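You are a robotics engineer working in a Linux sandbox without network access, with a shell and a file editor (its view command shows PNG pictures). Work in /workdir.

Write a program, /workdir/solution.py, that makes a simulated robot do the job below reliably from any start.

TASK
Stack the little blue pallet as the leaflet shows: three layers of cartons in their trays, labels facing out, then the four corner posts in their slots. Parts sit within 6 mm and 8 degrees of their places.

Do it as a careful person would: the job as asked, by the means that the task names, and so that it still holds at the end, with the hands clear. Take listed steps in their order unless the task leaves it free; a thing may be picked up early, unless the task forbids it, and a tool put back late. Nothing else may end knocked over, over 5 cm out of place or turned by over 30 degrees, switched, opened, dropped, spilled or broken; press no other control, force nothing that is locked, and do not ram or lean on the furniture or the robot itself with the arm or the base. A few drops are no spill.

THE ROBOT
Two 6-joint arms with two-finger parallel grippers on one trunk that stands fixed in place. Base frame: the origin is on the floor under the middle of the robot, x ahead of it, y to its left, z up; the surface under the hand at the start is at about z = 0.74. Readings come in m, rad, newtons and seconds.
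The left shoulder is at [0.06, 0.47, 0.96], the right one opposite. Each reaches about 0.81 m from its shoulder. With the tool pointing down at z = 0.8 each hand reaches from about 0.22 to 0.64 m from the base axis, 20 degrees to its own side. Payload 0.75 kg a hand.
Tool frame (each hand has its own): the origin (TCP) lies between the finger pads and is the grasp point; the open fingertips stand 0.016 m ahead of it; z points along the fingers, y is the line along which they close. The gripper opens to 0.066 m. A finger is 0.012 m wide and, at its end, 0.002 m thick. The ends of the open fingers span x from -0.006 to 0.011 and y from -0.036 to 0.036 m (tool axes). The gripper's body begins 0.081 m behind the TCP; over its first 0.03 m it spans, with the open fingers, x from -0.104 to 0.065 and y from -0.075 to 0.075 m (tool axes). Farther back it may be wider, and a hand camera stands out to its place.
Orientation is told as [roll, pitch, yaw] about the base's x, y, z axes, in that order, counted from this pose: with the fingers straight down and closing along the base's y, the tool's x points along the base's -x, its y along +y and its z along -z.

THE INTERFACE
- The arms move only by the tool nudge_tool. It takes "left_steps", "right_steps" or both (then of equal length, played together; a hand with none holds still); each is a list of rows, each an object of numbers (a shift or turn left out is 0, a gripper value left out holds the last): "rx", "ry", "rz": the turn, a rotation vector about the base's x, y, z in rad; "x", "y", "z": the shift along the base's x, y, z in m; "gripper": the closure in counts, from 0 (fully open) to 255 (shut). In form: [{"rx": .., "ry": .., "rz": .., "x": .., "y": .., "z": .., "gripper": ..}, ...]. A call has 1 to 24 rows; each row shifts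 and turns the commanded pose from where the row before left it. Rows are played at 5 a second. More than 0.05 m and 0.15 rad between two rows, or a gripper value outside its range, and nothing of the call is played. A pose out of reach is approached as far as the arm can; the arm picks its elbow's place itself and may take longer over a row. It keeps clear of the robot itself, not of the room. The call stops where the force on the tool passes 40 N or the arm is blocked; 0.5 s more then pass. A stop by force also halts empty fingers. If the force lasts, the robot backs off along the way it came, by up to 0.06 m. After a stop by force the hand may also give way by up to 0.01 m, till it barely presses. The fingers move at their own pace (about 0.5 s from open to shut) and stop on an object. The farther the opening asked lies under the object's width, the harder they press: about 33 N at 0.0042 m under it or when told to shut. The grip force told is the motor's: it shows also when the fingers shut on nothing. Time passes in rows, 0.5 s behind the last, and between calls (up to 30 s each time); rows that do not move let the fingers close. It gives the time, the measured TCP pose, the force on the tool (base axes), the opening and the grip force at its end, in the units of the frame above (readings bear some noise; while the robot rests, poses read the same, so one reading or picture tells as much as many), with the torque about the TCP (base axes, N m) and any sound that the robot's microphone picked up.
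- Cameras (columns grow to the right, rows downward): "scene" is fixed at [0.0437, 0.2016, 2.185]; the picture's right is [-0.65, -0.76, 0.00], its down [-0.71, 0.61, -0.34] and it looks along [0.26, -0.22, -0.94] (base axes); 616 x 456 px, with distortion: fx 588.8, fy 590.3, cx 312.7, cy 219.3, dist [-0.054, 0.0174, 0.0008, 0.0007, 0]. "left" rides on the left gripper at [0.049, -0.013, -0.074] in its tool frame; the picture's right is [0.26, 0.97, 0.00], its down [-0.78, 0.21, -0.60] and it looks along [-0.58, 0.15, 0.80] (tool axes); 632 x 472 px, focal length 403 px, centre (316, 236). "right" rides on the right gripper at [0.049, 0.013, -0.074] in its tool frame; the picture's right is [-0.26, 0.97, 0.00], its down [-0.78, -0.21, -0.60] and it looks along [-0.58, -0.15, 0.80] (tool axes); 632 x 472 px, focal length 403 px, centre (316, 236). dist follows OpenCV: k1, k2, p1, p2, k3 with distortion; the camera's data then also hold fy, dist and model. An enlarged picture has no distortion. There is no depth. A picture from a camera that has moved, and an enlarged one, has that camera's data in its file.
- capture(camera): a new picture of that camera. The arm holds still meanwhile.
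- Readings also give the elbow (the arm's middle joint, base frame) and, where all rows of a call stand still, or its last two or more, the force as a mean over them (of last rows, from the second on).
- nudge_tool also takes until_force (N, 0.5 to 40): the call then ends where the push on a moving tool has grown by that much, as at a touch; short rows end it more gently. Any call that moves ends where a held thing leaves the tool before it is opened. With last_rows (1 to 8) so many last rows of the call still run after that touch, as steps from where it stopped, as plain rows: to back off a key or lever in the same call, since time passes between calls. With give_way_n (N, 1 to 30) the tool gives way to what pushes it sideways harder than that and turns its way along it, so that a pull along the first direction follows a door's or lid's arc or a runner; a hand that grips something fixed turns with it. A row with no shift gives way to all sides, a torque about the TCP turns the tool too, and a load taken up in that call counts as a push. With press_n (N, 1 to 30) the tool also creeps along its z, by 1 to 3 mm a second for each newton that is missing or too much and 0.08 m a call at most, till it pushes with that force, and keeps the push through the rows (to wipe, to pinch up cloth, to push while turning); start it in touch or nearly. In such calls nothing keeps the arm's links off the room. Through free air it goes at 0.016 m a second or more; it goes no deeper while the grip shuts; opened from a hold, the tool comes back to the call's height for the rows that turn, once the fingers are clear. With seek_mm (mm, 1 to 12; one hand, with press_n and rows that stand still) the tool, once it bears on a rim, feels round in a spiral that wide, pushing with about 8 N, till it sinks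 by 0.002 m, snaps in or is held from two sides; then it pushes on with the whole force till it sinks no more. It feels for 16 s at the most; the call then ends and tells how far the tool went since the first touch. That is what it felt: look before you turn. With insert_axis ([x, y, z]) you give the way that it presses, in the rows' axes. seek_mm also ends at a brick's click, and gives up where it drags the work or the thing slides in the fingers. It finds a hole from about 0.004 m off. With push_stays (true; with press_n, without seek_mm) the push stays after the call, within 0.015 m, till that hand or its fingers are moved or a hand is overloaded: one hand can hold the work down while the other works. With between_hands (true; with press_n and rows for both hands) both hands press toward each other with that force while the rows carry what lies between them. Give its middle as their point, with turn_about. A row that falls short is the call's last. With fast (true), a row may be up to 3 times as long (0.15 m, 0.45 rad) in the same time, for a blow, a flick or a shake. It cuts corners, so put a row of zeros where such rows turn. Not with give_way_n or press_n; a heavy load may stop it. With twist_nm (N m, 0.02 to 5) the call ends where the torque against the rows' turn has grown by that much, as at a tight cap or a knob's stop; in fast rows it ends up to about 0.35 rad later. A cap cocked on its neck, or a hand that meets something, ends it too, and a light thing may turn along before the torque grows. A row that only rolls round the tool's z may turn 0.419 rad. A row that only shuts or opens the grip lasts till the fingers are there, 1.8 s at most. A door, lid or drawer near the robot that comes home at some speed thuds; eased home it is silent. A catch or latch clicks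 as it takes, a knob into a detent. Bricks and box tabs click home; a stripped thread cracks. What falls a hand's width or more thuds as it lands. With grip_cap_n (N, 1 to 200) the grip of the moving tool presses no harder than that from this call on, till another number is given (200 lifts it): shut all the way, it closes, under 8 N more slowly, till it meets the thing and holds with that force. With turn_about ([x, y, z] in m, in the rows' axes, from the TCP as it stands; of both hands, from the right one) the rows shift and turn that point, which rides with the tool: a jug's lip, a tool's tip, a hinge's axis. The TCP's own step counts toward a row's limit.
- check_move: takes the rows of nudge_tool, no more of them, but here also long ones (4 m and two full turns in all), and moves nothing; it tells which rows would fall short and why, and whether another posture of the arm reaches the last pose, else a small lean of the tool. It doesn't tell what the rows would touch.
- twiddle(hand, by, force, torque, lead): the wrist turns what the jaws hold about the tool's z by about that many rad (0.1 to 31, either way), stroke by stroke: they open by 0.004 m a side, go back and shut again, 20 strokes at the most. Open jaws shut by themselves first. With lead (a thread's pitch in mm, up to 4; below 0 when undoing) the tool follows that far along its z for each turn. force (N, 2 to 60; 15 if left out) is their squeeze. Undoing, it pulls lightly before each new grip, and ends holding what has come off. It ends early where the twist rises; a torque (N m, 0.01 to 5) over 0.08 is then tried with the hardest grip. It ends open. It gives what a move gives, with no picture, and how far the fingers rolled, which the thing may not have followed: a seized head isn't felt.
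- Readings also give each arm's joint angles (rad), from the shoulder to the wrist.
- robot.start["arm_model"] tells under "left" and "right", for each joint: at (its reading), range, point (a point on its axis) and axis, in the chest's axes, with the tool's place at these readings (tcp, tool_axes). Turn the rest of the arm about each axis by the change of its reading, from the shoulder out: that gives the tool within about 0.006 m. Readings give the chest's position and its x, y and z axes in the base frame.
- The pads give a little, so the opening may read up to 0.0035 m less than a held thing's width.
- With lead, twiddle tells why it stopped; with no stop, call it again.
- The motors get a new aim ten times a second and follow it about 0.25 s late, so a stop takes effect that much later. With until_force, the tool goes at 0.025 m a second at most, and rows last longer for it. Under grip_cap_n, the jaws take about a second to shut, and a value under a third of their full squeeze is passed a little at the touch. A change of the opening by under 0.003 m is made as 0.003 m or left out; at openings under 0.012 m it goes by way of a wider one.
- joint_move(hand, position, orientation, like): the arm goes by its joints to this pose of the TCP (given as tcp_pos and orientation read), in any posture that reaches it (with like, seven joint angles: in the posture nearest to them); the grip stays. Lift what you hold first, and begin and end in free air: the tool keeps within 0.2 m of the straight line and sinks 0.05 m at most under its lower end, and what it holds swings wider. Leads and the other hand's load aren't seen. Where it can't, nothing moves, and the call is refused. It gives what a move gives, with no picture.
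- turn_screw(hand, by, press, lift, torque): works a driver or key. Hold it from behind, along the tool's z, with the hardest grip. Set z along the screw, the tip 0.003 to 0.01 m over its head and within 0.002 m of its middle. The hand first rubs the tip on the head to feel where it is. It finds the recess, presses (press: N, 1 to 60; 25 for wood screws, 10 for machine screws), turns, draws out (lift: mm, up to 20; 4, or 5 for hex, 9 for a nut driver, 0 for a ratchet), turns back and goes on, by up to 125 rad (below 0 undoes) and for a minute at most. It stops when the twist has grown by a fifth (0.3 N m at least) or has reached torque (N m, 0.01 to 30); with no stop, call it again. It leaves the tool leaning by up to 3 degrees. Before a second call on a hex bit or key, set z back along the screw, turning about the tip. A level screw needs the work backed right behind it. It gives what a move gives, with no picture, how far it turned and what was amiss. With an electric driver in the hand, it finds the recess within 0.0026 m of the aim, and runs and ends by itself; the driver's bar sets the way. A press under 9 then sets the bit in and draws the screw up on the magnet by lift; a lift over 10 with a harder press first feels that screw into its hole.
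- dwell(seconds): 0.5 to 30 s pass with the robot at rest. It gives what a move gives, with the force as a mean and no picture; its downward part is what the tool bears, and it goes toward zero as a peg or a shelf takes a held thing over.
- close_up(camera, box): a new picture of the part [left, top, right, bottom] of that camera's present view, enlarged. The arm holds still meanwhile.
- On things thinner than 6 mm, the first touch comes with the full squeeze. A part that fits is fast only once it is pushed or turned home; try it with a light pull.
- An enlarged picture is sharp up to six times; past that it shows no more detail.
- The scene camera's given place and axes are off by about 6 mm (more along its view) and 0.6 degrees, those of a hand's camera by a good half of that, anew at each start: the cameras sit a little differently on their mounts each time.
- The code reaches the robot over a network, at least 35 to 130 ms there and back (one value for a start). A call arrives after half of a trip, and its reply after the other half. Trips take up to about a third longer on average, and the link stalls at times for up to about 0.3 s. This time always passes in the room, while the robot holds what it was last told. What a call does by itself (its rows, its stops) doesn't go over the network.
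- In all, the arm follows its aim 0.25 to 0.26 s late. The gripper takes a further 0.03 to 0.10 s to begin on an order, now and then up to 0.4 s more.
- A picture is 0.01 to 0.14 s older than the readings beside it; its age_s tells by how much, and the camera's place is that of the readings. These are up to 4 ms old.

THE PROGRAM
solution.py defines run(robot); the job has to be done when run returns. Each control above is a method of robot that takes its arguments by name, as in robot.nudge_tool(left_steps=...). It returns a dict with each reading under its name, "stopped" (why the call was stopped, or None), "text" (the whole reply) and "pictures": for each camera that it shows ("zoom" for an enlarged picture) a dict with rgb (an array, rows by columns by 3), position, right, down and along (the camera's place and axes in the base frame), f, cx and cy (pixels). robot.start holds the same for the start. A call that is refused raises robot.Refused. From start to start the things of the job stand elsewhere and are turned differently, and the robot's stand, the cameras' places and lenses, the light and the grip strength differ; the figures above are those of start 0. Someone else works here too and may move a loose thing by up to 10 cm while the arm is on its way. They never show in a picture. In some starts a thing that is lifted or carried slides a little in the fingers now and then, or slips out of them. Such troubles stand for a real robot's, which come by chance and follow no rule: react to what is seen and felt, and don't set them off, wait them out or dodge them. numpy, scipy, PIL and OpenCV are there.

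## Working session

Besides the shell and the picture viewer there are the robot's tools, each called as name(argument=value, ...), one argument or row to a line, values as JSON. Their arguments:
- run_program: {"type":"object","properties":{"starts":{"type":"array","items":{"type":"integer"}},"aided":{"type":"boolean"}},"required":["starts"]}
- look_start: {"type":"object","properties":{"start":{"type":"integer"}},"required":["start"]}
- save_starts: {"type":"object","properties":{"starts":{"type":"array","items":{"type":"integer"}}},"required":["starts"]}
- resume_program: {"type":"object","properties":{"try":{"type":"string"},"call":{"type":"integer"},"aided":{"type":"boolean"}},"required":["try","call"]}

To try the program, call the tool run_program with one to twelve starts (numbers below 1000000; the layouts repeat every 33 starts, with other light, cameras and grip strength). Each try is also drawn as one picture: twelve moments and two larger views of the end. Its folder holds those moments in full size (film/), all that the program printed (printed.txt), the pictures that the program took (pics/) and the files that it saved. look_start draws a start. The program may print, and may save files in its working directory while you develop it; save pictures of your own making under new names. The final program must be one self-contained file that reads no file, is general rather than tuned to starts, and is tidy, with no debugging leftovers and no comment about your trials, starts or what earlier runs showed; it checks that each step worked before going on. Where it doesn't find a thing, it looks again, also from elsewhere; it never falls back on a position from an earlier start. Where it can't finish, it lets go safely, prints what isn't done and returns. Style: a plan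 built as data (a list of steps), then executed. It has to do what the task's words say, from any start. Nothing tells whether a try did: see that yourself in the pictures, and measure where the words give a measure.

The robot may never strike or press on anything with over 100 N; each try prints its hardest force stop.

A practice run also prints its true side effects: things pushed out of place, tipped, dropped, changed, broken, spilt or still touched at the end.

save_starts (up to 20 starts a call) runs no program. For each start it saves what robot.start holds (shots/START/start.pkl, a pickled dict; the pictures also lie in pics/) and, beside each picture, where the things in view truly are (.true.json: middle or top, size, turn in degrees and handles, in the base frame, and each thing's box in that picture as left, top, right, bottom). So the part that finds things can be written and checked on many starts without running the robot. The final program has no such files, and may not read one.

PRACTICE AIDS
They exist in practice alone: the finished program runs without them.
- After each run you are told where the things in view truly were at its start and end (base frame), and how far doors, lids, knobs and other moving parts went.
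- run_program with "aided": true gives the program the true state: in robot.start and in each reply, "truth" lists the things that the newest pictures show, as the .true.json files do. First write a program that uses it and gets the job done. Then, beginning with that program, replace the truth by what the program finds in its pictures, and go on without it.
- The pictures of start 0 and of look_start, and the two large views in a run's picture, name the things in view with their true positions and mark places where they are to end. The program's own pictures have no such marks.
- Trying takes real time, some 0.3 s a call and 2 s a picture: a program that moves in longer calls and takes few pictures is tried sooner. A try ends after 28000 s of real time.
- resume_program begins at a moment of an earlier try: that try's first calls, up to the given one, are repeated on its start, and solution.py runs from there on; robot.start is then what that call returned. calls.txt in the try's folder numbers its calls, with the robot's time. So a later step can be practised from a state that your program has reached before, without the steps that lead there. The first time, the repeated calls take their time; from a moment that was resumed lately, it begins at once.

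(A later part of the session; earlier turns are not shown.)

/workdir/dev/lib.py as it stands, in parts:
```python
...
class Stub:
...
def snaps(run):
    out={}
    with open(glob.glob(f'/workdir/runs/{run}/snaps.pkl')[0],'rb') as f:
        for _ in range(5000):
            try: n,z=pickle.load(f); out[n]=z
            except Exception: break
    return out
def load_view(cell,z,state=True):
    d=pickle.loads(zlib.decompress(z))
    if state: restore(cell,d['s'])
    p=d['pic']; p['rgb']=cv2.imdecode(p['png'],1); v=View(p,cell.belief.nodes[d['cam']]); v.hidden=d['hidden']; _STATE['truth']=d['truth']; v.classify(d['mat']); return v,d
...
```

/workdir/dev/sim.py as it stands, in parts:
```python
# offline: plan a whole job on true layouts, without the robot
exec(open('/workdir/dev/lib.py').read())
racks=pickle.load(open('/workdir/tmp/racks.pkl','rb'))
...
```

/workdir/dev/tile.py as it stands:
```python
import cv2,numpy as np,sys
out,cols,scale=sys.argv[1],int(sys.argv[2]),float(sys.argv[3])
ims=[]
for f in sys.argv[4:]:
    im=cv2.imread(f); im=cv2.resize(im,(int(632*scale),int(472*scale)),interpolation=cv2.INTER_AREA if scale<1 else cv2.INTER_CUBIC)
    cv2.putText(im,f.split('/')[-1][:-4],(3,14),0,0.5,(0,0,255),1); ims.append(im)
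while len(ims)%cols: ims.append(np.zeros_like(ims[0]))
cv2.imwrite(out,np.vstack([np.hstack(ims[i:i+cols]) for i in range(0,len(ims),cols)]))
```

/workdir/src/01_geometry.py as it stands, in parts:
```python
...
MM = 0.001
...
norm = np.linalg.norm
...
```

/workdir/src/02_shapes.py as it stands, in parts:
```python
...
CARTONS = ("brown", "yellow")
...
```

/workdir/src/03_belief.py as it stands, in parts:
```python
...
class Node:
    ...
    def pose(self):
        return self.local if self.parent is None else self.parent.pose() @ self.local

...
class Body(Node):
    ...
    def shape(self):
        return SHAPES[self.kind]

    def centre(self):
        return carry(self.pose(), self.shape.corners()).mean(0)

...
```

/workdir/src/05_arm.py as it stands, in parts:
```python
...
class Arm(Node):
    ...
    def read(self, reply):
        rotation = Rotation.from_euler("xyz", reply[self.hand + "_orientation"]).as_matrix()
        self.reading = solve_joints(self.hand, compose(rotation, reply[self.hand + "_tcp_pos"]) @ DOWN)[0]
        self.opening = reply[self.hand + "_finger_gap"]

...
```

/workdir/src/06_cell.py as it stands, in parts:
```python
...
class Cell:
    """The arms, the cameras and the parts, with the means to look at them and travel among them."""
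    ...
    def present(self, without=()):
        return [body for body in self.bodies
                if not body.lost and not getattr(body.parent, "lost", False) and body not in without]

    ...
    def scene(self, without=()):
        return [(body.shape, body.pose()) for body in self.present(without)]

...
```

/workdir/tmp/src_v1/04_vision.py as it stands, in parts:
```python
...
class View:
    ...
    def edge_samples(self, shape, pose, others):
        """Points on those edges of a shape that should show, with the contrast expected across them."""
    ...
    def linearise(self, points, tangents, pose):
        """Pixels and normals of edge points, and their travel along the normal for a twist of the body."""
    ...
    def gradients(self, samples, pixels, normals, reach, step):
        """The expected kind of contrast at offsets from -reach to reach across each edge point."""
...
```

View /workdir/tmp/a.png

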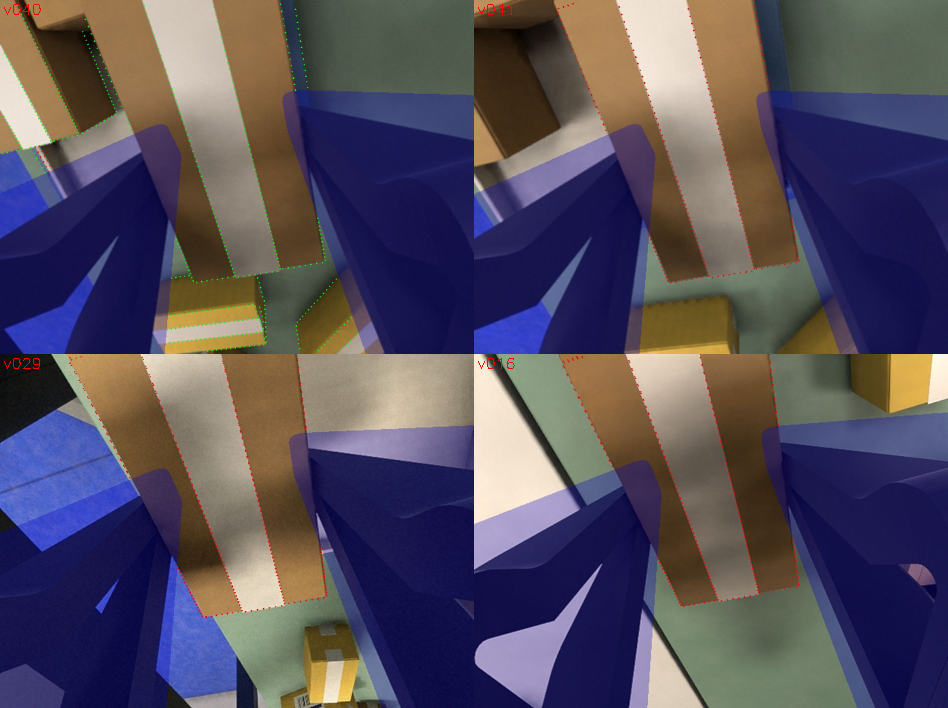

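```bash
cd /workdir; for s in 9 5; do echo "=== $s"; grep -v -E '^ *[0-9.]+ c[0-9]+     |VIEW' runs/016_start$s/log.txt | cut -c1-110 | grep -v -E '^ *[0-9.]+ c[0-9]+ (pallet0|leaflet1|rack2|tray[0-9]|yellow[0-9]|brown1[0-9]|post[0-9]+) +(LOST)? *\[' | grep -v '  gap' | head -120; done
```

```text
=== 9
   0.0 c0 STEP find the parts
  49.6 c21 ADOPT brown17 False [0.48 0.35]
  66.7 c28 ADOPT brown17 False [ 0.77 -0.22]
  78.6 c34 ADOPT brown17 False [0.48 0.37]
  78.6 c34 ADOPT brown17 False [0.35 0.27]
 118.6 c52 ADOPT brown17 True [0.48 0.37]
 118.6 c52 STEP draw the pallet within reach
 118.6 c52 PICK right brown10 [ 0.41 -0.16] tilt 0 
 139.8 c60 SETDOWN [ 0.36 -0.58]
 151.2 c65   lower True [-1.71  0.99 -0.77  0.13  0.02 -0.37]
 154.2 c68   released brown10 [-1.5   0.87 -0.16 -0.05 -0.   -0.36]
 154.2 c68 PICK right brown11 [ 0.43 -0.02] tilt 0 
 169.6 c74 SETDOWN [ 0.33 -0.  ]
 184.9 c80   lower True [ 0.02  0.24 -1.11 -0.07 -0.14 -0.14]
 188.0 c83   released brown11 [ 0.54  0.3  -0.17 -0.08 -0.03  0.02]
 205.4 c90 DRAGGED [ 422.98 -156.66] [ 410. -160.]
 205.4 c90 STEP tray 1
 205.4 c90 PICK right tray4 [ 0.59 -0.31] tilt 0 
 217.9 c97 SETBACK the tray does not sit in the fingers as it should
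 220.3 c98 SETDOWN [ 0.61 -0.3 ]
 229.9 c102   lower True [-0.32 -0.23 -0.53 -0.12  0.05  0.01]
 233.0 c105   released tray4 [-0.09 -0.27 -0.   -0.    0.03 -0.08]
 233.0 c105 PICK right tray4 [ 0.61 -0.31] tilt 0 
 251.3 c114 SETBACK the tray does not sit in the fingers as it should
 253.8 c115 SETDOWN [ 0.61 -0.3 ]
 262.0 c117 SETBACK the tray does not sit in the fingers as it should
 264.4 c118 SETDOWN [ 0.63 -0.3 ]
 270.3 c120 SETBACK the tray does not sit in the fingers as it should
 272.7 c121 SETDOWN [ 0.61 -0.3 ]
 278.9 c123 SETBACK the tray does not sit in the fingers as it should
 281.4 c124 SETDOWN [ 0.63 -0.3 ]
 287.5 c126 SETBACK the tray does not sit in the fingers as it should
 289.9 c127 SETDOWN [ 0.61 -0.3 ]
 299.8 c131   lower True [-0.35  0.14 -0.51 -0.05 -0.04  0.15]
 302.9 c134   released tray4 [-0.42 -0.01 -0.02 -0.   -0.   -0.  ]
 302.9 c134 PICK right tray4 [ 0.6 -0.3] tilt 0 
 322.4 c142 SETBACK the tray does not sit in the fingers as it should
 324.7 c143 SETDOWN [ 0.61 -0.3 ]
 343.9 c150   lower False [ 2.21  2.88  4.2   0.6  -0.37 -0.09]
 343.9 c150 SETBACK something is under the tray
 343.9 c150 SUMMARY - - - - - - - - - - - - - - - - - - -
 343.9 c150 left off [-1.75  0.06  0.08  3.66 -0.04  0.22] base [-0.62 -1.49  0.98  0.   -0.04  0.01] mount [-
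 343.9 c150 right off [ 1.38  0.33 -0.1  -3.66 -2.98 -0.16] base [-3.64 -0.1   1.49 -0.2  -0.24  0.01] mount [
=== 5
   0.0 c0 STEP find the parts
  61.9 c30 STEP draw the pallet within reach
  61.9 c30 PICK right tray5 [ 0.58 -0.22] tilt 0 
  78.2 c37 SETDOWN [ 0.61 -0.58]
  88.2 c41   lower True [-0.89  0.73 -1.31  0.14 -0.03 -0.14]
  91.2 c44   released tray5 [-0.87  0.61 -0.26 -0.06  0.16  0.03]
  91.2 c44 PICK right yellow6 [ 0.39 -0.22] tilt 0 
 102.4 c49 SETDOWN [ 0.38 -0.43]
 110.5 c53   lower True [ 0.21  2.71  0.68  0.55 -0.12 -0.2 ]
 113.5 c56   released yellow6 [ 0.36  2.33 -0.11  0.05 -0.01 -0.56]
 113.5 c56 PICK right yellow9 [ 0.4  -0.11] tilt 0 
 125.7 c61 SETDOWN [ 0.58 -0.28]
 135.0 c65   lower True [-0.29  0.35 -0.56  0.21 -0.05 -0.15]
 137.8 c68   released yellow9 [-0.57  0.47 -0.21  0.06  0.   -0.27]
 137.8 c68 PICK right brown16 [ 0.38 -0.31] tilt 0 
 150.2 c73 SETDOWN [ 0.33 -0.33]
 156.2 c77   lower True [-0.07  0.11  0.33  0.12  0.09 -0.21]
 159.2 c80   released brown16 [-0.03  0.34  0.    0.03  0.   -0.12]
 176.0 c87 DRAGGED [ 432.69 -175.17] [ 430. -180.]
 176.0 c87 STEP tray 1
 176.0 c87 PICK right tray5 [ 0.6  -0.58] tilt 0 
 204.1 c100   lower True [ 0.76 -0.26 -0.51  0.02  0.02  0.25]
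 207.1 c103   released tray5 [ 0.85 -0.25  0.01 -0.04  0.01  0.26]
 207.1 c103 STEP carton 1 of layer 1
 207.1 c103 PICK right brown16 [ 0.33 -0.33] tilt 0 
 238.0 c117   lower True [-0.61  0.24  1.44  0.08 -0.15 -0.48]
 241.0 c120   released brown16 [-1.05  0.44  0.44 -0.03 -0.   -0.78]
 241.0 c120 STEP carton 2 of layer 1
 241.0 c120 PICK right brown15 [0.37 0.02] tilt 0 
 274.2 c137   lower True [-0.43 -1.02  0.8  -0.04 -0.    0.06]
 277.2 c140   released brown15 [-0.81 -0.9   0.16 -0.03  0.02 -0.06]
 277.2 c140 STEP carton 3 of layer 1
 287.3 c143 PICK right brown12 [0.4  0.13] tilt 24 
 323.6 c160   lower True [-1.3   1.2   0.27  0.26  0.05  0.21]
 326.6 c163   released brown12 [-0.78  2.1  -0.13 -0.01  0.04  0.13]
 326.6 c163 STEP carton 4 of layer 1
 326.6 c163 PICK left brown17 [0.49 0.14] tilt 0 
 348.0 c171 SETDOWN [ 0.36 -0.  ]
 358.7 c176   lower True [ 0.14 -0.81 -0.68 -0.16  0.04 -0.02]
 362.5 c179   released brown17 [ 1.32 -0.69 -0.12  0.04  0.01 -0.11]
 362.5 c179 PICK right brown17 [ 0.35 -0.  ] tilt 0 
 399.7 c198   lower True [ 0.73 -0.54  0.98 -0.11 -0.05  0.06]
 402.7 c201   released brown17 [-0.08 -0.65  0.1   0.14 -0.17 -0.05]
 402.7 c201 STEP tray 2
 402.7 c201 PICK left tray3 [0.63 0.21] tilt 36 
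 440.8 c219   lower True [ 0.68  0.79  0.71  0.18 -0.17  0.18]
 443.8 c222   released tray3 [0.34 0.28 0.01 0.19 0.13 0.16]
 443.8 c222 STEP carton 1 of layer 2
 443.8 c222 PICK right yellow9 [ 0.58 -0.28] tilt 0 
 475.5 c237 SETBACK the yellow does not sit in the fingers as it should
 478.8 c239 SETDOWN [ 0.33 -0.03]
 494.4 c245   lower True [ 0.89  0.07  0.49 -0.03  0.09 -0.  ]
 497.3 c248   released yellow9 [ 1.11 -0.67  0.09  0.11  0.01 -0.4 ]
 497.3 c248 PICK right yellow9 [ 0.33 -0.03] tilt 0 
 529.1 c266   lower True [-0.45  2.16  0.87  0.52  0.38  0.33]
 532.1 c269   released yellow9 [-1.09  2.35  0.2   0.21  0.05  0.26]
 532.1 c269 STEP carton 2 of layer 2
 532.1 c269 PICK right yellow8 [ 0.49 -0.39] tilt 0 
 566.6 c284   lower True [-0.38 -0.43  0.82  0.11 -0.19  0.24]
 569.8 c287   released yellow8 [-1.02 -0.23  0.46  0.11 -0.19  0.08]
 569.8 c287 STEP carton 3 of layer 2
 569.8 c287 PICK right yellow6 [ 0.38 -0.43] tilt 0 
 595.9 c304   lower True [ 1.24 -1.4   0.64 -0.2  -0.15  0.9 ]
 598.8 c307   released yellow6 [ 0.44 -1.58  0.43  0.23  0.12  0.78]
 598.8 c307 STEP carton 4 of layer 2
 598.8 c307 PICK right yellow7 [ 0.43 -0.55] tilt 0 
 632.2 c324   lower True [-0.34  0.8   2.71 -0.03  0.4   0.01]
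 635.2 c327   released yellow7 [-2.09  1.41  0.44 -0.06  0.15  0.59]
 635.2 c327 STEP tray 3
 635.2 c327 PICK left tray4 [0.68 0.46] tilt 36 
 670.9 c348   lower True [ 0.12 -1.35  1.77 -0.5  -0.21  0.  ]
 676.7 c353   released tray4 [ 3.78 -1.64  0.91 -0.14 -0.18 -0.88]
 676.7 c353 PICK right tray4 [ 0.44 -0.18] tilt 0 
 708.1 c367 SETBACK the tray does not sit in the fingers as it should
 710.3 c368 SETDOWN [ 0.43 -0.38]
 722.4 c373   lower True [-0.45  1.96 -0.32  0.3   0.04  0.1 ]
 725.4 c376   released tray4 [-0.55  2.22 -0.34 -0.24 -0.06  0.17]
 725.4 c376 PICK right tray4 [ 0.43 -0.38] tilt 0 
 748.3 c392   lower True [ 0.29  0.06  0.44  0.16  0.09 -0.01]
 751.3 c395   released tray4 [ 0.73 -1.3   0.72  0.34  0.38 -0.83]
 751.3 c395 PICK right tray4 [ 0.43 -0.17] tilt 0 
 774.9 c410   lower True [-0.13  1.19  0.36 -0.28  0.22 -0.04]
 777.9 c413   released tray4 [-0.89  0.22  0.75 -0.54  0.01 -0.84]
 777.9 c413 STEP carton 1 of layer 3
 777.9 c413 PICK left brown10 [0.42 0.22] tilt 36 
 821.5 c432   lower True [ 2.16  2.08  2.02  0.62 -0.67 -0.11]
 824.9 c435   released brown10 [ 2.73  1.38  0.99  0.29  0.24 -0.29]
 824.9 c435 PICK right brown10 [ 0.39 -0.16] tilt 0 
 854.4 c451   lower True [-1.6   0.68  1.3   0.44  0.45 -0.06]
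 857.4 c454   released brown10 [-2.11  1.23  0.33  0.24  0.07 -0.23]
 857.4 c454 STEP carton 2 of layer 3
 857.4 c454 PICK left brown14 [0.5  0.33] tilt 0 
 875.0 c460 SETDOWN [0.3  0.02]
 885.7 c465   lower True [-0.95 -1.06 -0.95 -0.09  0.19  0.11]
 888.7 c468   released brown14 [-1.91 -1.07 -0.2  -0.04 -0.02  0.06]
 888.7 c468 PICK right brown14 [0.31 0.02] tilt 0 
 921.5 c485   lower True [ 1.26  0.27  1.26 -0.06 -0.45 -0.12]
 924.6 c488   released brown14 [ 1.32  0.15  0.3   0.05 -0.26 -0.13]
 924.6 c488 STEP carton 3 of layer 3
 924.6 c488 PICK left brown13 [0.35 0.43] tilt 0 
 940.2 c494 SETDOWN [0.3  0.02]
 947.6 c498   lower True [-0.58  0.13 -1.   -0.17  0.13  0.23]
 951.0 c501   released brown13 [-1.81 -0.22 -0.16 -0.01 -0.04  0.16]
 955.1 c503 PICK right brown13 [0.31 0.02] tilt 0 
 980.3 c515 SETBACK the brown does not sit in the fingers as it should
 982.7 c516 SETDOWN [ 0.48 -0.35]
 994.5 c521   lower True [-0.13  0.48 -0.66 -0.38  0.12  0.  ]
 997.5 c524   released brown13 [-1.33  0.89 -0.3   0.04 -0.03 -0.  ]
 997.5 c524 PICK right brown13 [ 0.48 -0.35] tilt 0 
1024.2 c540   lower False [ 2.21 -0.8   6.06 -0.86 -0.48  0.19]
1037.0 c550   lower True [ 1.    0.05  1.48 -0.23 -0.34  0.14]
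1040.2 c553   released brown13 [ 2.5  -0.69  0.55 -0.21 -0.09  0.01]
1040.2 c553 STEP carton 4 of layer 3
1040.2 c553 PICK left brown11 [0.45 0.45] tilt 0 
1060.4 c561 SETDOWN [0.3  0.02]
1071.9 c566   lower True [ 1.21  1.27 -1.    0.01  0.   -0.16]
1074.7 c569   released brown11 [ 2.54  1.3  -0.22  0.03  0.03 -0.15]
1078.5 c571 PICK right brown11 [0.31 0.02] tilt 0 
1115.6 c591   lower False [-3.42 -1.11  9.67 -0.53  1.27  0.34]
1129.0 c601   lower False [-4.03 -1.34  9.69 -0.73  1.47  0.27]
```

```bash
cd /workdir; grep -v -E '^ *[0-9.]+ c[0-9]+     |VIEW' runs/016_start5/log.txt | cut -c1-150 | awk '$1>1074' | grep -v '  gap' | head -60; ls runs/016_start5 | grep -v '^v' ; ls runs/016_start5/film
```

```text
1074.7 c569   released brown11 [ 2.54  1.3  -0.22  0.03  0.03 -0.15]
1078.5 c571 PICK right brown11 [0.31 0.02] tilt 0 
1115.6 c591   lower False [-3.42 -1.11  9.67 -0.53  1.27  0.34]
1129.0 c601   lower False [-4.03 -1.34  9.69 -0.73  1.47  0.27]
1141.9 c611   lower False [-4.23 -1.4  10.07 -0.71  1.59  0.28]
1143.5 c613 SETBACK the brown does not go down
1145.8 c614 SETDOWN [ 0.41 -0.35]
1156.9 c619   lower True [1.13 2.97 0.17 0.98 0.11 0.03]
1160.1 c622   released brown11 [ 2.08  3.85 -0.41 -0.1   0.   -0.43]
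1160.1 c622 PICK right brown11 [ 0.41 -0.35] tilt 0 
1195.7 c641   lower False [-2.51 -2.22 10.37 -1.15  1.37  0.34]
1206.7 c649   lower False [-4.44 -1.47 10.05 -1.08  1.55  0.04]
1216.5 c656   lower False [-3.96 -1.75 10.12 -1.1   1.43  0.38]
1218.3 c658 SETBACK the brown does not go down
1220.7 c659 SETDOWN [ 0.41 -0.35]
1236.3 c664   lower True [ 0.13  0.34 -0.47 -0.2  -0.14  0.08]
1239.2 c667   released brown11 [-0.23  0.78 -0.11 -0.06  0.01  0.03]
1239.2 c667 PICK right brown11 [ 0.41 -0.36] tilt 0 
1266.1 c680   lower False [-4.27 -2.12  9.72 -0.99  1.57 -0.09]
1277.9 c689   lower False [-3.85 -2.31 10.   -0.9   1.38  0.2 ]
1288.8 c697   lower False [-4.46 -1.41 10.01 -0.88  1.53  0.02]
1290.4 c699 SETBACK the brown does not go down
1293.0 c700 SETDOWN [ 0.41 -0.35]
1306.8 c705   lower True [-0.38  0.7  -0.51 -0.31 -0.1   0.01]
1309.9 c708   released brown11 [-0.66  1.15 -0.05 -0.04  0.1  -0.16]
1309.9 c708 PICK right brown11 [ 0.41 -0.35] tilt 0 
1336.5 c722   lower False [-4.02 -1.89  9.67 -1.12  1.68  0.12]
1346.3 c729   lower False [-4.63 -2.51  9.99 -1.04  1.82  0.37]
1358.1 c738   lower False [-4.94 -2.08 10.03 -1.15  1.59  0.19]
1359.7 c740 SETBACK the brown does not go down
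1362.2 c741 SETDOWN [ 0.41 -0.35]
1377.0 c746   lower True [-0.88  0.94 -0.42 -0.32 -0.09 -0.01]
1380.0 c749   released brown11 [-1.12  1.37 -0.04  0.03  0.08 -0.1 ]
1380.0 c749 PICK right brown11 [ 0.41 -0.35] tilt 0 
1408.4 c764   lower False [-3.93 -2.18 10.   -0.87  1.76  0.1 ]
1417.8 c771   lower False [-4.37 -1.54 10.32 -1.21  1.5   0.11]
1431.2 c781   lower False [-5.2  -1.85 10.11 -1.09  1.58  0.03]
1432.8 c783 SETBACK the brown does not go down
1435.2 c784 SETDOWN [ 0.41 -0.35]
1448.1 c789   lower True [ 1.72  1.63 -0.34 -0.27 -0.26 -0.02]
1451.1 c792   released brown11 [ 1.07  2.09 -0.27 -0.09  0.04  0.13]
1451.1 c792 PICK right brown11 [ 0.41 -0.35] tilt 0 
1475.5 c805   lower False [-4.28 -2.29  9.77 -1.26  1.33  0.2 ]
1487.3 c814   lower False [-4.3  -1.96 10.02 -1.17  1.39  0.02]
1500.4 c824   lower False [-4.8  -2.06  9.72 -1.17  1.54  0.34]
1502.0 c826 SETBACK the brown does not go down
1504.5 c827 SETDOWN [ 0.41 -0.35]
1517.5 c832   lower True [ 0.89  0.04 -0.61 -0.33 -0.22 -0.08]
1520.5 c835   released brown11 [ 0.41  0.17 -0.25 -0.09  0.08 -0.12]
1520.5 c835 PICK right brown11 [ 0.41 -0.36] tilt 0 
1548.1 c851   lower False [-4.14 -2.15 10.09 -1.23  1.46  0.22]
1557.4 c858   lower False [-3.8  -1.91  9.77 -1.2   1.46  0.12]
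1569.8 c867   lower False [-5.36 -1.58  9.64 -1.04  1.72  0.04]
1571.4 c869 SETBACK the brown does not go down
1573.8 c870 SETDOWN [ 0.41 -0.35]
1588.4 c875   lower True [-0.19  0.82 -0.5  -0.19 -0.19  0.24]
1591.4 c878   released brown11 [-0.48  1.02 -0.07 -0.09  0.06  0.14]
1591.4 c878 PICK right brown11 [ 0.41 -0.35] tilt 0 
1619.1 c893   lower False [-4.57 -1.67  9.73 -1.06  1.64 -0.2 ]
1630.6 c902   lower True [ 0.84  1.64 -1.57  0.01  0.03  0.  ]
calls.txt
film
film.png
keep.pkl
log.txt
pics
printed.txt
snaps.pkl
solution.py
00_0s.png
01_54s.png
02_96s.png
03_172s.png
04_275s.png
05_390s.png
06_597s.png
07_778s.png
08_961s.png
09_1184s.png
10_1384s.png
11_1636s.png
```

View /workdir/runs/016_start5/film.png

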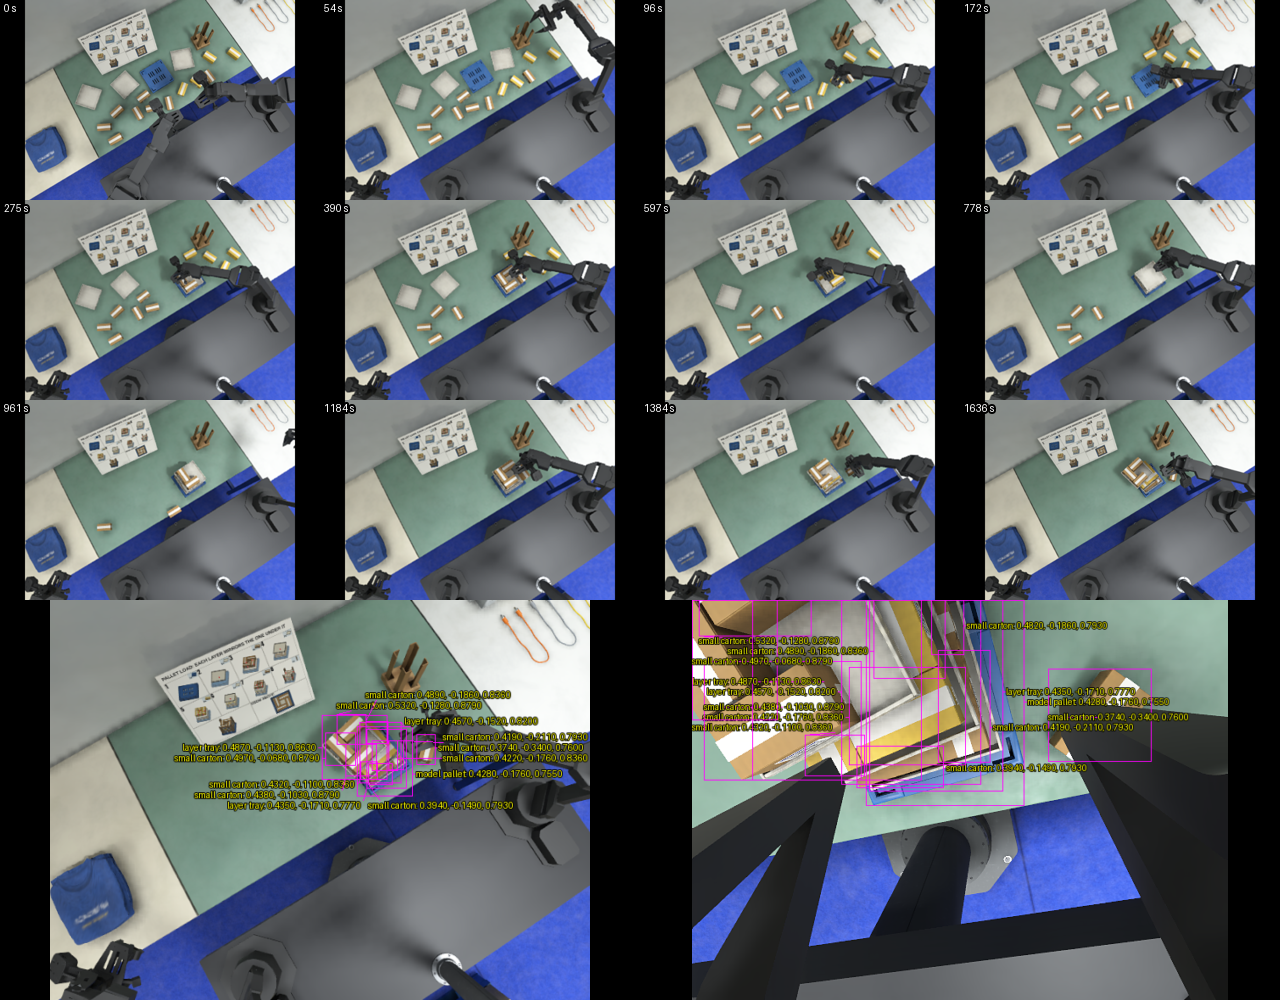

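```bash
cd /workdir; awk '$1>985 && $1<1130' runs/016_start5/log.txt | cut -c1-130 | grep -v -E 'post|rack|leaflet' | head -130
```

```text
 990.5 c519 VIEW 116 cam right
 990.5 c519     brown13   NO sh 0.84 su 0.04 L 293 chi  0.4 [ 1.78 -0.24 -1.69 -0.28 -0.18 -0.04]
 990.5 c519     brown13   ok sh 0.89 su 0.52 L 277 chi  0.2 [ 1.83 -0.28 -1.73 -0.33 -0.15 -0.06]
 994.5 c521   lower True [-0.13  0.48 -0.66 -0.38  0.12  0.  ]
 997.5 c524 VIEW 117 cam right
 997.5 c524     brown13   ok sh 1.00 su 1.00 L 330 chi  1.3 [-1.46  0.5  -0.49  0.04 -0.03  0.01]
 997.5 c524   released brown13 [-1.33  0.89 -0.3   0.04 -0.03 -0.  ]
 997.5 c524 PICK right brown13 [ 0.48 -0.35] tilt 0 
 999.3 c526 VIEW 118 cam right
 999.3 c526     brown13   ok sh 1.00 su 1.00 L 325 chi  0.2 [-0.01 -0.07 -0.17  0.04 -0.01 -0.01]
1005.5 c529   gap 42.1
1012.8 c532 VIEW 119 cam right
1012.8 c532     brown13   ok sh 0.89 su 0.65 L 286 chi  0.6 [ 0.28  0.16 -0.13  0.53 -1.19  0.14]
1012.8 c532     pallet0 no match
1012.8 c532     brown10   ok sh 1.00 su 1.00 L 101 chi  2.8 [ 0.17 -1.44  0.38  0.1  -0.16 -0.  ]
1015.0 c534 VIEW 120 cam right
1015.0 c534     brown13   ok sh 0.89 su 0.67 L 264 chi  0.3 [ 0.03  0.48  0.08  0.6  -0.1   0.11]
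1015.0 c534     brown14   ok sh 1.00 su 1.00 L 176 chi  4.8 [-0.42  0.75  1.49 -0.04 -0.08 -0.  ]
1024.2 c540   lower False [ 2.21 -0.8   6.06 -0.86 -0.48  0.19]
1025.8 c542 VIEW 121 cam right
1025.8 c542     brown13   NO sh 0.39 su 0.12 L 289 chi  0.9 [ 0.62 -0.02 -0.19  0.34  0.69  0.56]
1025.8 c542     brown13   ok sh 0.64 su 0.22 L 303 chi  3.1 [-2.47  0.91  0.65  1.5   6.16 -0.  ]
1025.8 c542     brown14   ok sh 1.00 su 1.00 L 122 chi  6.4 [ 0.68  1.67  0.6  -0.02 -0.01  0.22]
1028.3 c544 VIEW 122 cam right
1028.3 c544     brown13   ok sh 0.95 su 0.62 L 296 chi  0.3 [-0.1  -0.15  0.37 -0.29  0.57 -0.47]
1028.3 c544     brown14   ok sh 1.00 su 1.00 L 178 chi  1.2 [ 0.02  0.25  0.22 -0.21  0.05 -0.08]
1037.0 c550   lower True [ 1.    0.05  1.48 -0.23 -0.34  0.14]
1040.2 c553 VIEW 123 cam right
1040.2 c553     brown13   ok sh 1.00 su 1.00 L 343 chi  1.1 [ 0.54 -1.09  0.6   0.04 -0.02 -0.18]
1040.2 c553     brown10   ok sh 1.00 su 1.00 L  94 chi  2.8 [-0.07  1.72 -0.18  0.1   0.18  0.37]
1040.2 c553     brown14   ok sh 1.00 su 1.00 L 301 chi  1.6 [ 0.77  0.58  0.03 -0.1   0.02 -0.36]
1040.2 c553     brown11   ok sh 0.91 su 0.59 L 572 chi  8.3 [-0.63 -1.45 -2.71 -0.07  0.11  0.04]
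1040.2 c553   released brown13 [ 2.5  -0.69  0.55 -0.21 -0.09  0.01]
1040.2 c553 STEP carton 4 of layer 3
1040.2 c553 PICK left brown11 [0.45 0.45] tilt 0 
1053.4 c557 VIEW 124 cam left
1053.4 c557     brown11   ok sh 1.00 su 1.00 L 323 chi  0.9 [-0.33  0.27  0.16  0.01  0.    0.07]
1060.4 c561   gap 42.1
1060.4 c561 SETDOWN [0.3  0.02]
1067.8 c564 VIEW 125 cam left
1067.8 c564     brown11   ok sh 0.96 su 0.58 L 284 chi  1.3 [-1.89 -0.02 -0.46  0.16 -0.12  0.13]
1071.9 c566   lower True [ 1.21  1.27 -1.    0.01  0.   -0.16]
1074.7 c569 VIEW 126 cam left
1074.7 c569     brown11   ok sh 1.00 su 1.00 L 329 chi  1.1 [ 1.54 -0.03 -0.35  0.04  0.03  0.02]
1074.7 c569   released brown11 [ 2.54  1.3  -0.22  0.03  0.03 -0.15]
1078.5 c571 VIEW 127 cam left
1078.5 c571     brown11   ok sh 1.00 su 0.97 L 585 chi  0.6 [ 0.37 -0.11  0.07 -0.11  0.05  0.01]
1078.5 c571 PICK right brown11 [0.31 0.02] tilt 0 
1090.3 c575 VIEW 128 cam right
1090.3 c575     brown11   ok sh 1.00 su 1.00 L 266 chi  3.5 [ 0.76 -0.5  -0.79 -0.12 -0.06 -0.03]
1099.6 c581   gap 42.1
1104.1 c583 VIEW 129 cam right
1104.1 c583     brown11   ok sh 0.96 su 0.71 L 211 chi  1.1 [-0.49 -0.27 -1.15 -1.05  0.25  0.72]
1104.1 c583     pallet0 no match
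1104.1 c583     brown10   ok sh 0.83 su 0.58 L 140 chi  3.0 [ 0.17  0.69  0.42 -0.   -0.15  0.19]
1104.1 c583     brown13   ok sh 1.00 su 1.00 L  40 chi  0.9 [-0.51  0.02  0.46 -0.01 -0.04 -0.05]
1106.3 c585 VIEW 130 cam right
1106.3 c585     brown11   ok sh 1.00 su 1.00 L 212 chi  0.1 [-0.16 -0.31 -0.02 -0.4  -0.03  0.11]
1106.3 c585     brown10   ok sh 0.93 su 0.86 L 149 chi  1.5 [-0.2   0.24  0.16 -0.03 -0.08  0.13]
1106.3 c585     brown13   ok sh 1.00 su 1.00 L 148 chi  1.1 [-0.23  0.03  0.32  0.18  0.01  0.08]
1115.6 c591   lower False [-3.42 -1.11  9.67 -0.53  1.27  0.34]
1117.4 c593 VIEW 131 cam right
1117.4 c593     brown11   ok sh 0.99 su 0.92 L 212 chi  1.2 [ 0.76 -0.15  0.87 -0.   -0.98  0.02]
1117.4 c593     brown13   NO sh 0.03 su 0.03 L  56 chi  0.0 [ 0.   -0.07  0.02 -0.    0.01  0.03]
1119.7 c595 VIEW 132 cam right
1119.7 c595     brown11   ok sh 0.98 su 0.92 L 213 chi  0.1 [ 0.12 -0.1   0.15 -0.09 -0.44 -0.11]
1119.7 c595     brown10   NO sh 0.36 su 0.01 L 149 chi  4.1 [-1.62 -0.02  0.11  0.03 -0.08  0.33]
1119.7 c595     brown13   NO sh 0.24 su 0.04 L 142 chi  6.8 [ 2.22  0.05 -0.18 -0.02  0.05  0.13]
1129.0 c601   lower False [-4.03 -1.34  9.69 -0.73  1.47  0.27]
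```

```bash
cd /workdir; r=runs/016_start5; python dev/tile.py tmp/a.png 3 0.75 $r/v120.jpg $r/v121.jpg $r/v123.jpg $r/v130.jpg $r/v131.jpg $r/v132.jpg
```

```text
(no output)
```

View /workdir/tmp/a.png

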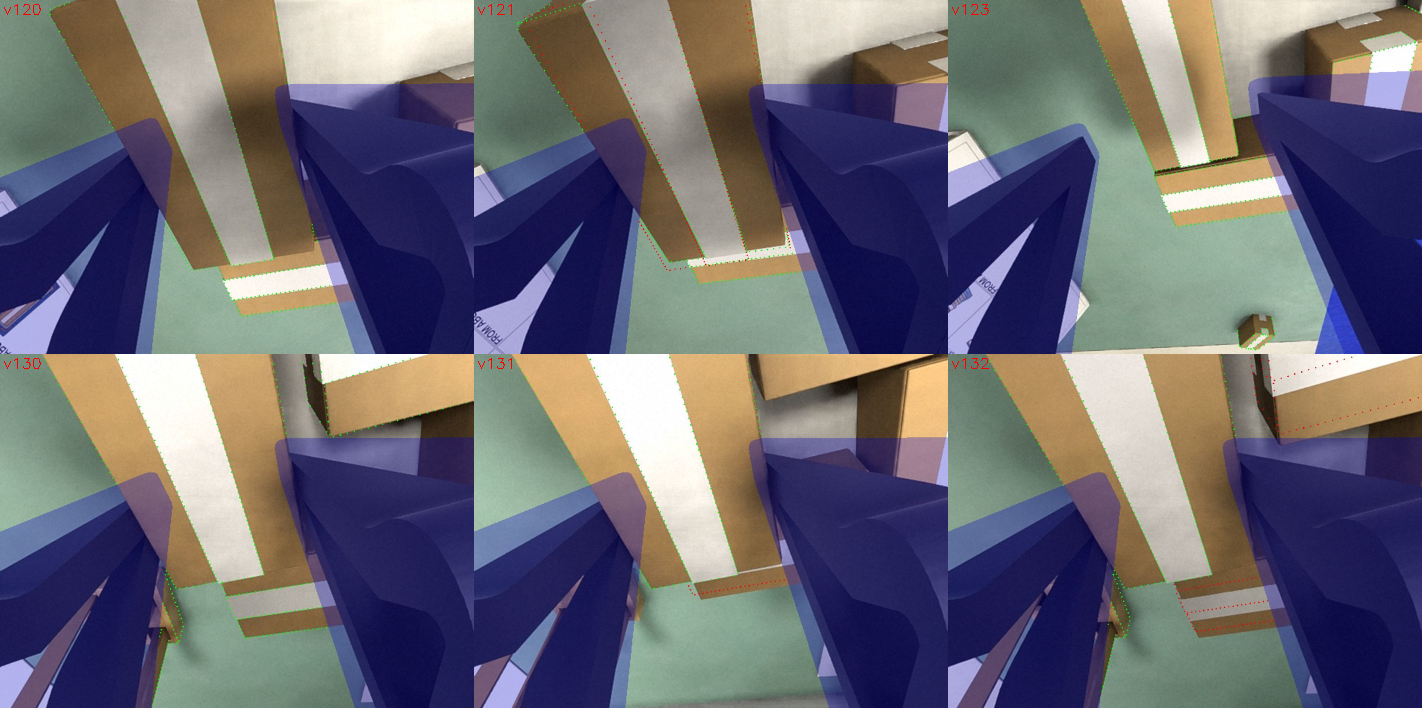

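```bash
cd /workdir; awk '$1>205 && $1<345' runs/016_start9/log.txt | cut -c1-130 | grep -E 'VIEW|tray4|lower|gap' | head -70
```

```text
 205.4 c90 VIEW 33 cam right
 205.4 c90     tray4     ok sh 0.95 su 0.72 L 360 chi  1.3 [-0.06 -0.29  0.14 -0.01  0.09  0.05]
 205.4 c90 PICK right tray4 [ 0.59 -0.31] tilt 0 
 209.6 c92 VIEW 34 cam right
 209.6 c92     tray4     ok sh 0.77 su 0.50 L 246 chi  1.1 [ 0.28 -0.28 -0.08 -0.04 -0.04 -0.01]
 214.8 c95   gap 1.8
 217.9 c97 VIEW 35 cam right
 217.9 c97     tray4     NO sh 0.45 su 0.28 L  45 chi  0.1 [-1.44 -0.   -0.16 -0.01 -0.54  0.07]
 225.9 c100 VIEW 36 cam right
 225.9 c100     tray4     ok sh 0.87 su 0.74 L  45 chi  0.0 [-0.13  0.   -0.01 -0.02  0.07  0.25]
 229.9 c102   lower True [-0.32 -0.23 -0.53 -0.12  0.05  0.01]
 233.0 c105 VIEW 37 cam right
 233.0 c105     tray4     ok sh 0.79 su 0.56 L 243 chi  0.0 [ 0.19 -0.07 -0.   -0.    0.03 -0.05]
 233.0 c105   released tray4 [-0.09 -0.27 -0.   -0.    0.03 -0.08]
 233.0 c105 PICK right tray4 [ 0.61 -0.31] tilt 0 
 235.5 c107 VIEW 38 cam right
 235.5 c107     tray4     ok sh 0.77 su 0.64 L 288 chi  0.1 [-0.03 -0.06 -0.06 -0.03 -0.09 -0.01]
 242.0 c111   gap 1.8
 251.3 c114 VIEW 39 cam right
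 251.3 c114     tray4     NO sh 0.45 su 0.28 L  45 chi  0.8 [-1.47 -0.02 -0.16  0.02 -0.54 -0.18]
 251.3 c114     tray4     NO sh 0.45 su 0.28 L  45 chi  0.2 [-1.55 -0.   -0.17 -0.01 -0.58  0.06]
 262.0 c117 VIEW 40 cam right
 262.0 c117     tray4     NO sh 0.43 su 0.28 L  49 chi  0.1 [-1.47 -0.   -0.16 -0.   -0.55  0.  ]
 270.3 c120 VIEW 41 cam right
 270.3 c120     tray4     NO sh 0.45 su 0.28 L  45 chi  0.1 [-1.51 -0.   -0.16 -0.01 -0.57  0.06]
 270.3 c120     tray4     NO sh 0.45 su 0.28 L  45 chi  0.1 [-1.5  -0.   -0.16 -0.01 -0.57  0.06]
 278.9 c123 VIEW 42 cam right
 278.9 c123     tray4     NO sh 0.47 su 0.28 L  42 chi  0.0 [-1.49 -0.   -0.16 -0.01 -0.56  0.1 ]
 287.5 c126 VIEW 43 cam right
 287.5 c126     tray4     NO sh 0.43 su 0.28 L  49 chi  0.0 [-1.51 -0.   -0.17 -0.01 -0.57  0.08]
 296.0 c129 VIEW 44 cam right
 296.0 c129     tray4     ok sh 1.00 su 1.00 L  45 chi  0.0 [-0.08  0.   -0.03 -0.01 -0.32  0.25]
 299.8 c131   lower True [-0.35  0.14 -0.51 -0.05 -0.04  0.15]
 302.9 c134 VIEW 45 cam right
 302.9 c134     tray4     ok sh 0.75 su 0.41 L 231 chi  0.0 [-0.1  -0.25 -0.06 -0.01 -0.   -0.15]
 302.9 c134   released tray4 [-0.42 -0.01 -0.02 -0.   -0.   -0.  ]
 302.9 c134 PICK right tray4 [ 0.6 -0.3] tilt 0 
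 308.0 c136 VIEW 46 cam right
 308.0 c136     tray4     ok sh 0.80 su 0.70 L 266 chi  1.4 [ 0.18  0.77 -0.92 -0.18 -0.09  0.04]
 313.0 c139   gap 1.8
 322.4 c142 VIEW 47 cam right
 337.1 c146 VIEW 48 cam right
 337.1 c146     tray4     ok sh 0.93 su 0.84 L  45 chi  0.0 [ 0.   -0.55 -0.05 -0.1  -0.    0.03]
 343.9 c150   lower False [ 2.21  2.88  4.2   0.6  -0.37 -0.09]
 343.9 c150 tray4      [ 608.51 -305.47  751.2 ] -60.1 
```

```bash
cd /workdir; r=runs/016_start9; python dev/tile.py tmp/a.png 3 0.75 $r/v034.jpg $r/v035.jpg $r/v036.jpg $r/v047.jpg $r/v048.jpg runs/016_start12/v033.jpg; grep -n -A12 'STEP tray 2' runs/016_start12/log.txt | cut -c1-120
```

```text
345: 320.2 c159 STEP tray 2
346- 320.2 c159 PICK left tray3 [0.65 0.16] tilt 24 
347- 334.4 c163 VIEW 47 cam left
348- 334.4 c163     tray3     ok sh 0.97 su 0.94 L 331 chi  0.6 [ 0.09  0.2  -0.32  0.03  0.04  0.04]
349- 334.4 c163     post18    ok sh 0.88 su 0.71 L 108 chi  0.3 [-0.54  0.13 -0.01  0.05  0.12 -0.  ]
350- 334.4 c163     rack2     ok sh 0.88 su 0.72 L 256 chi  0.6 [ 0.2   0.05 -0.19 -0.09  0.02  0.  ]
351- 334.4 c163     post21    ok sh 0.83 su 0.59 L 204 chi  0.0 [-0.01  0.07  0.    0.03  0.    0.05]
352- 339.4 c166   gap 1.8
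353- 343.2 c168 VIEW 48 cam left
354- 343.2 c168     tray3     ok sh 0.61 su 0.38 L  65 chi  0.0 [ 0.03  0.01 -0.02 -0.07 -0.11  0.36]
355- 343.2 c168     pallet0   ok sh 1.00 su 1.00 L 132 chi  0.5 [ 0.08  0.25 -0.17 -0.03 -0.04 -0.09]
356- 343.2 c168     brown10   ok sh 0.92 su 0.69 L  55 chi  0.7 [ 0.09 -0.02  0.08 -0.19 -0.02 -0.17]
357- 343.2 c168     tray4     ok sh 0.96 su 0.96 L 165 chi  0.1 [-0.03  0.04  0.01 -0.03  0.    0.05]
```

View /workdir/tmp/a.png

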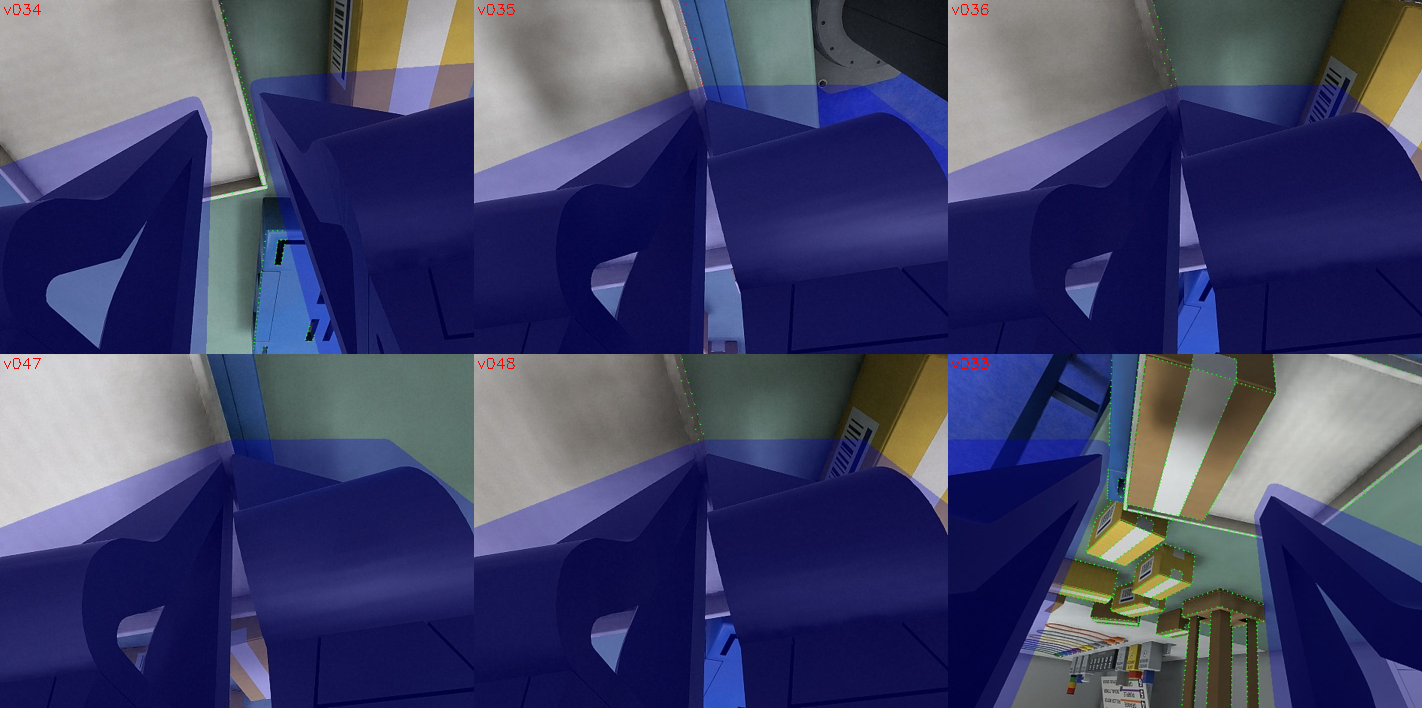

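```bash
cd /workdir; cat > dev/cal1.py <<'EOF'
exec(open('/workdir/dev/lib.py').read())
cell=Cell(Stub(12)); _STATE['cell']=cell
import collections
def edge_res(v,b,pose):
    sh=b.shape; S=v.edge_samples(sh,pose,cell.scene([b]))
    if S is None: return {}
    px,n,tr,d=v.linearise(S.points,S.tangents,pose)
    reach=8; sl=v.gradients(S,px,n,reach,.5); pk=np.clip(sl.argmax(1),1,sl.shape[1]-2); r=np.arange(len(sl))
    a,t,c=(sl[r,pk+k] for k in(-1,0,1)); off=(pk+np.clip(.5*(a-c)/np.minimum(a-2*t+c,-1e-6),-1,1))/2-reach
    out={}
    for key,ax,sel in (('top',1,lambda p,s:(abs(p[:,1]-s*.0218)<1e-4)&(p[:,2]>.0395)),('tape',1,lambda p,s:(abs(p[:,1]-s*.0075)<1e-4)&(p[:,2]>.0395)),('end',0,lambda p,s:(abs(p[:,0]-s*.0418)<1e-4)&(p[:,2]>.0395)),('bot',1,lambda p,s:(abs(p[:,1]-s*.0218)<1e-4)&(p[:,2]<.0005)),('bend',0,lambda p,s:(abs(p[:,0]-s*.0418)<1e-4)&(p[:,2]<.0005))):
        for s in(-1,1):
            m=sel(S.points,s)&(abs(S.tangents[:,1-ax])>.9)&(t>.05)
            if m.sum()>4: out[key,s]=np.median(off[m]/tr[m,ax])/MM*s
    return out
for run in ('016_start12','016_start5','016_start7'):
    Z_=snaps(run); acc=collections.defaultdict(list)
    for n in sorted(Z_)[12:120]:
        v,d=load_view(cell,Z_[n])
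        if d['cam'] not in(3,7): continue
        for b in cell.present():
            if b.kind not in CARTONS: continue
            held=isinstance(b.parent,Arm)
            if held and b.parent.camera is not v.camera: continue
            dist=norm(b.centre()-v.camera.pose()[:3,3])
            if dist>.17 or (not held and b.parent is not None): continue
            if held and np.sqrt(cell.belief.covariance[b.slot,b.slot][0,0])<1.19*MM: continue
            r=edge_res(v,b,b.pose())
            for k in('top','tape','end','bot'):
                if (k,1) in r and (k,-1) in r: acc['held' if held else 'table',k].append(r[k,1]+r[k,-1])
            if held:
                for s in(-1,1):
                    if ('end',s) in r: acc['held','oneend'].append(r['end',s])
    print(run)
    for k,x in sorted(acc.items()): print('  ',k,len(x),'median %.2f sd %.2f'%(np.median(x),np.std(x)))
EOF
OMP_NUM_THREADS=1 timeout 500 python dev/cal1.py
```

```text
016_start12
   ('held', 'end') 13 median 0.36 sd 0.50
   ('held', 'oneend') 31 median 0.04 sd 0.53
   ('held', 'tape') 18 median -0.09 sd 0.07
   ('held', 'top') 18 median -0.92 sd 0.18
   ('table', 'end') 5 median 0.10 sd 0.31
   ('table', 'tape') 22 median 0.08 sd 0.04
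   ('table', 'top') 22 median -0.17 sd 0.10
016_start5
   ('held', 'end') 6 median 0.57 sd 0.31
   ('held', 'oneend') 28 median 0.08 sd 0.53
   ('held', 'tape') 22 median -0.10 sd 0.11
   ('held', 'top') 22 median -0.83 sd 0.31
   ('table', 'tape') 28 median 0.10 sd 0.06
   ('table', 'top') 28 median -0.09 sd 0.21
016_start7
   ('held', 'end') 3 median 0.57 sd 0.24
   ('held', 'oneend') 15 median -0.10 sd 0.28
   ('held', 'tape') 12 median 0.09 sd 0.09
   ('held', 'top') 12 median -0.34 sd 0.30
   ('table', 'tape') 7 median 0.12 sd 0.08
   ('table', 'top') 7 median -0.10 sd 0.26
```

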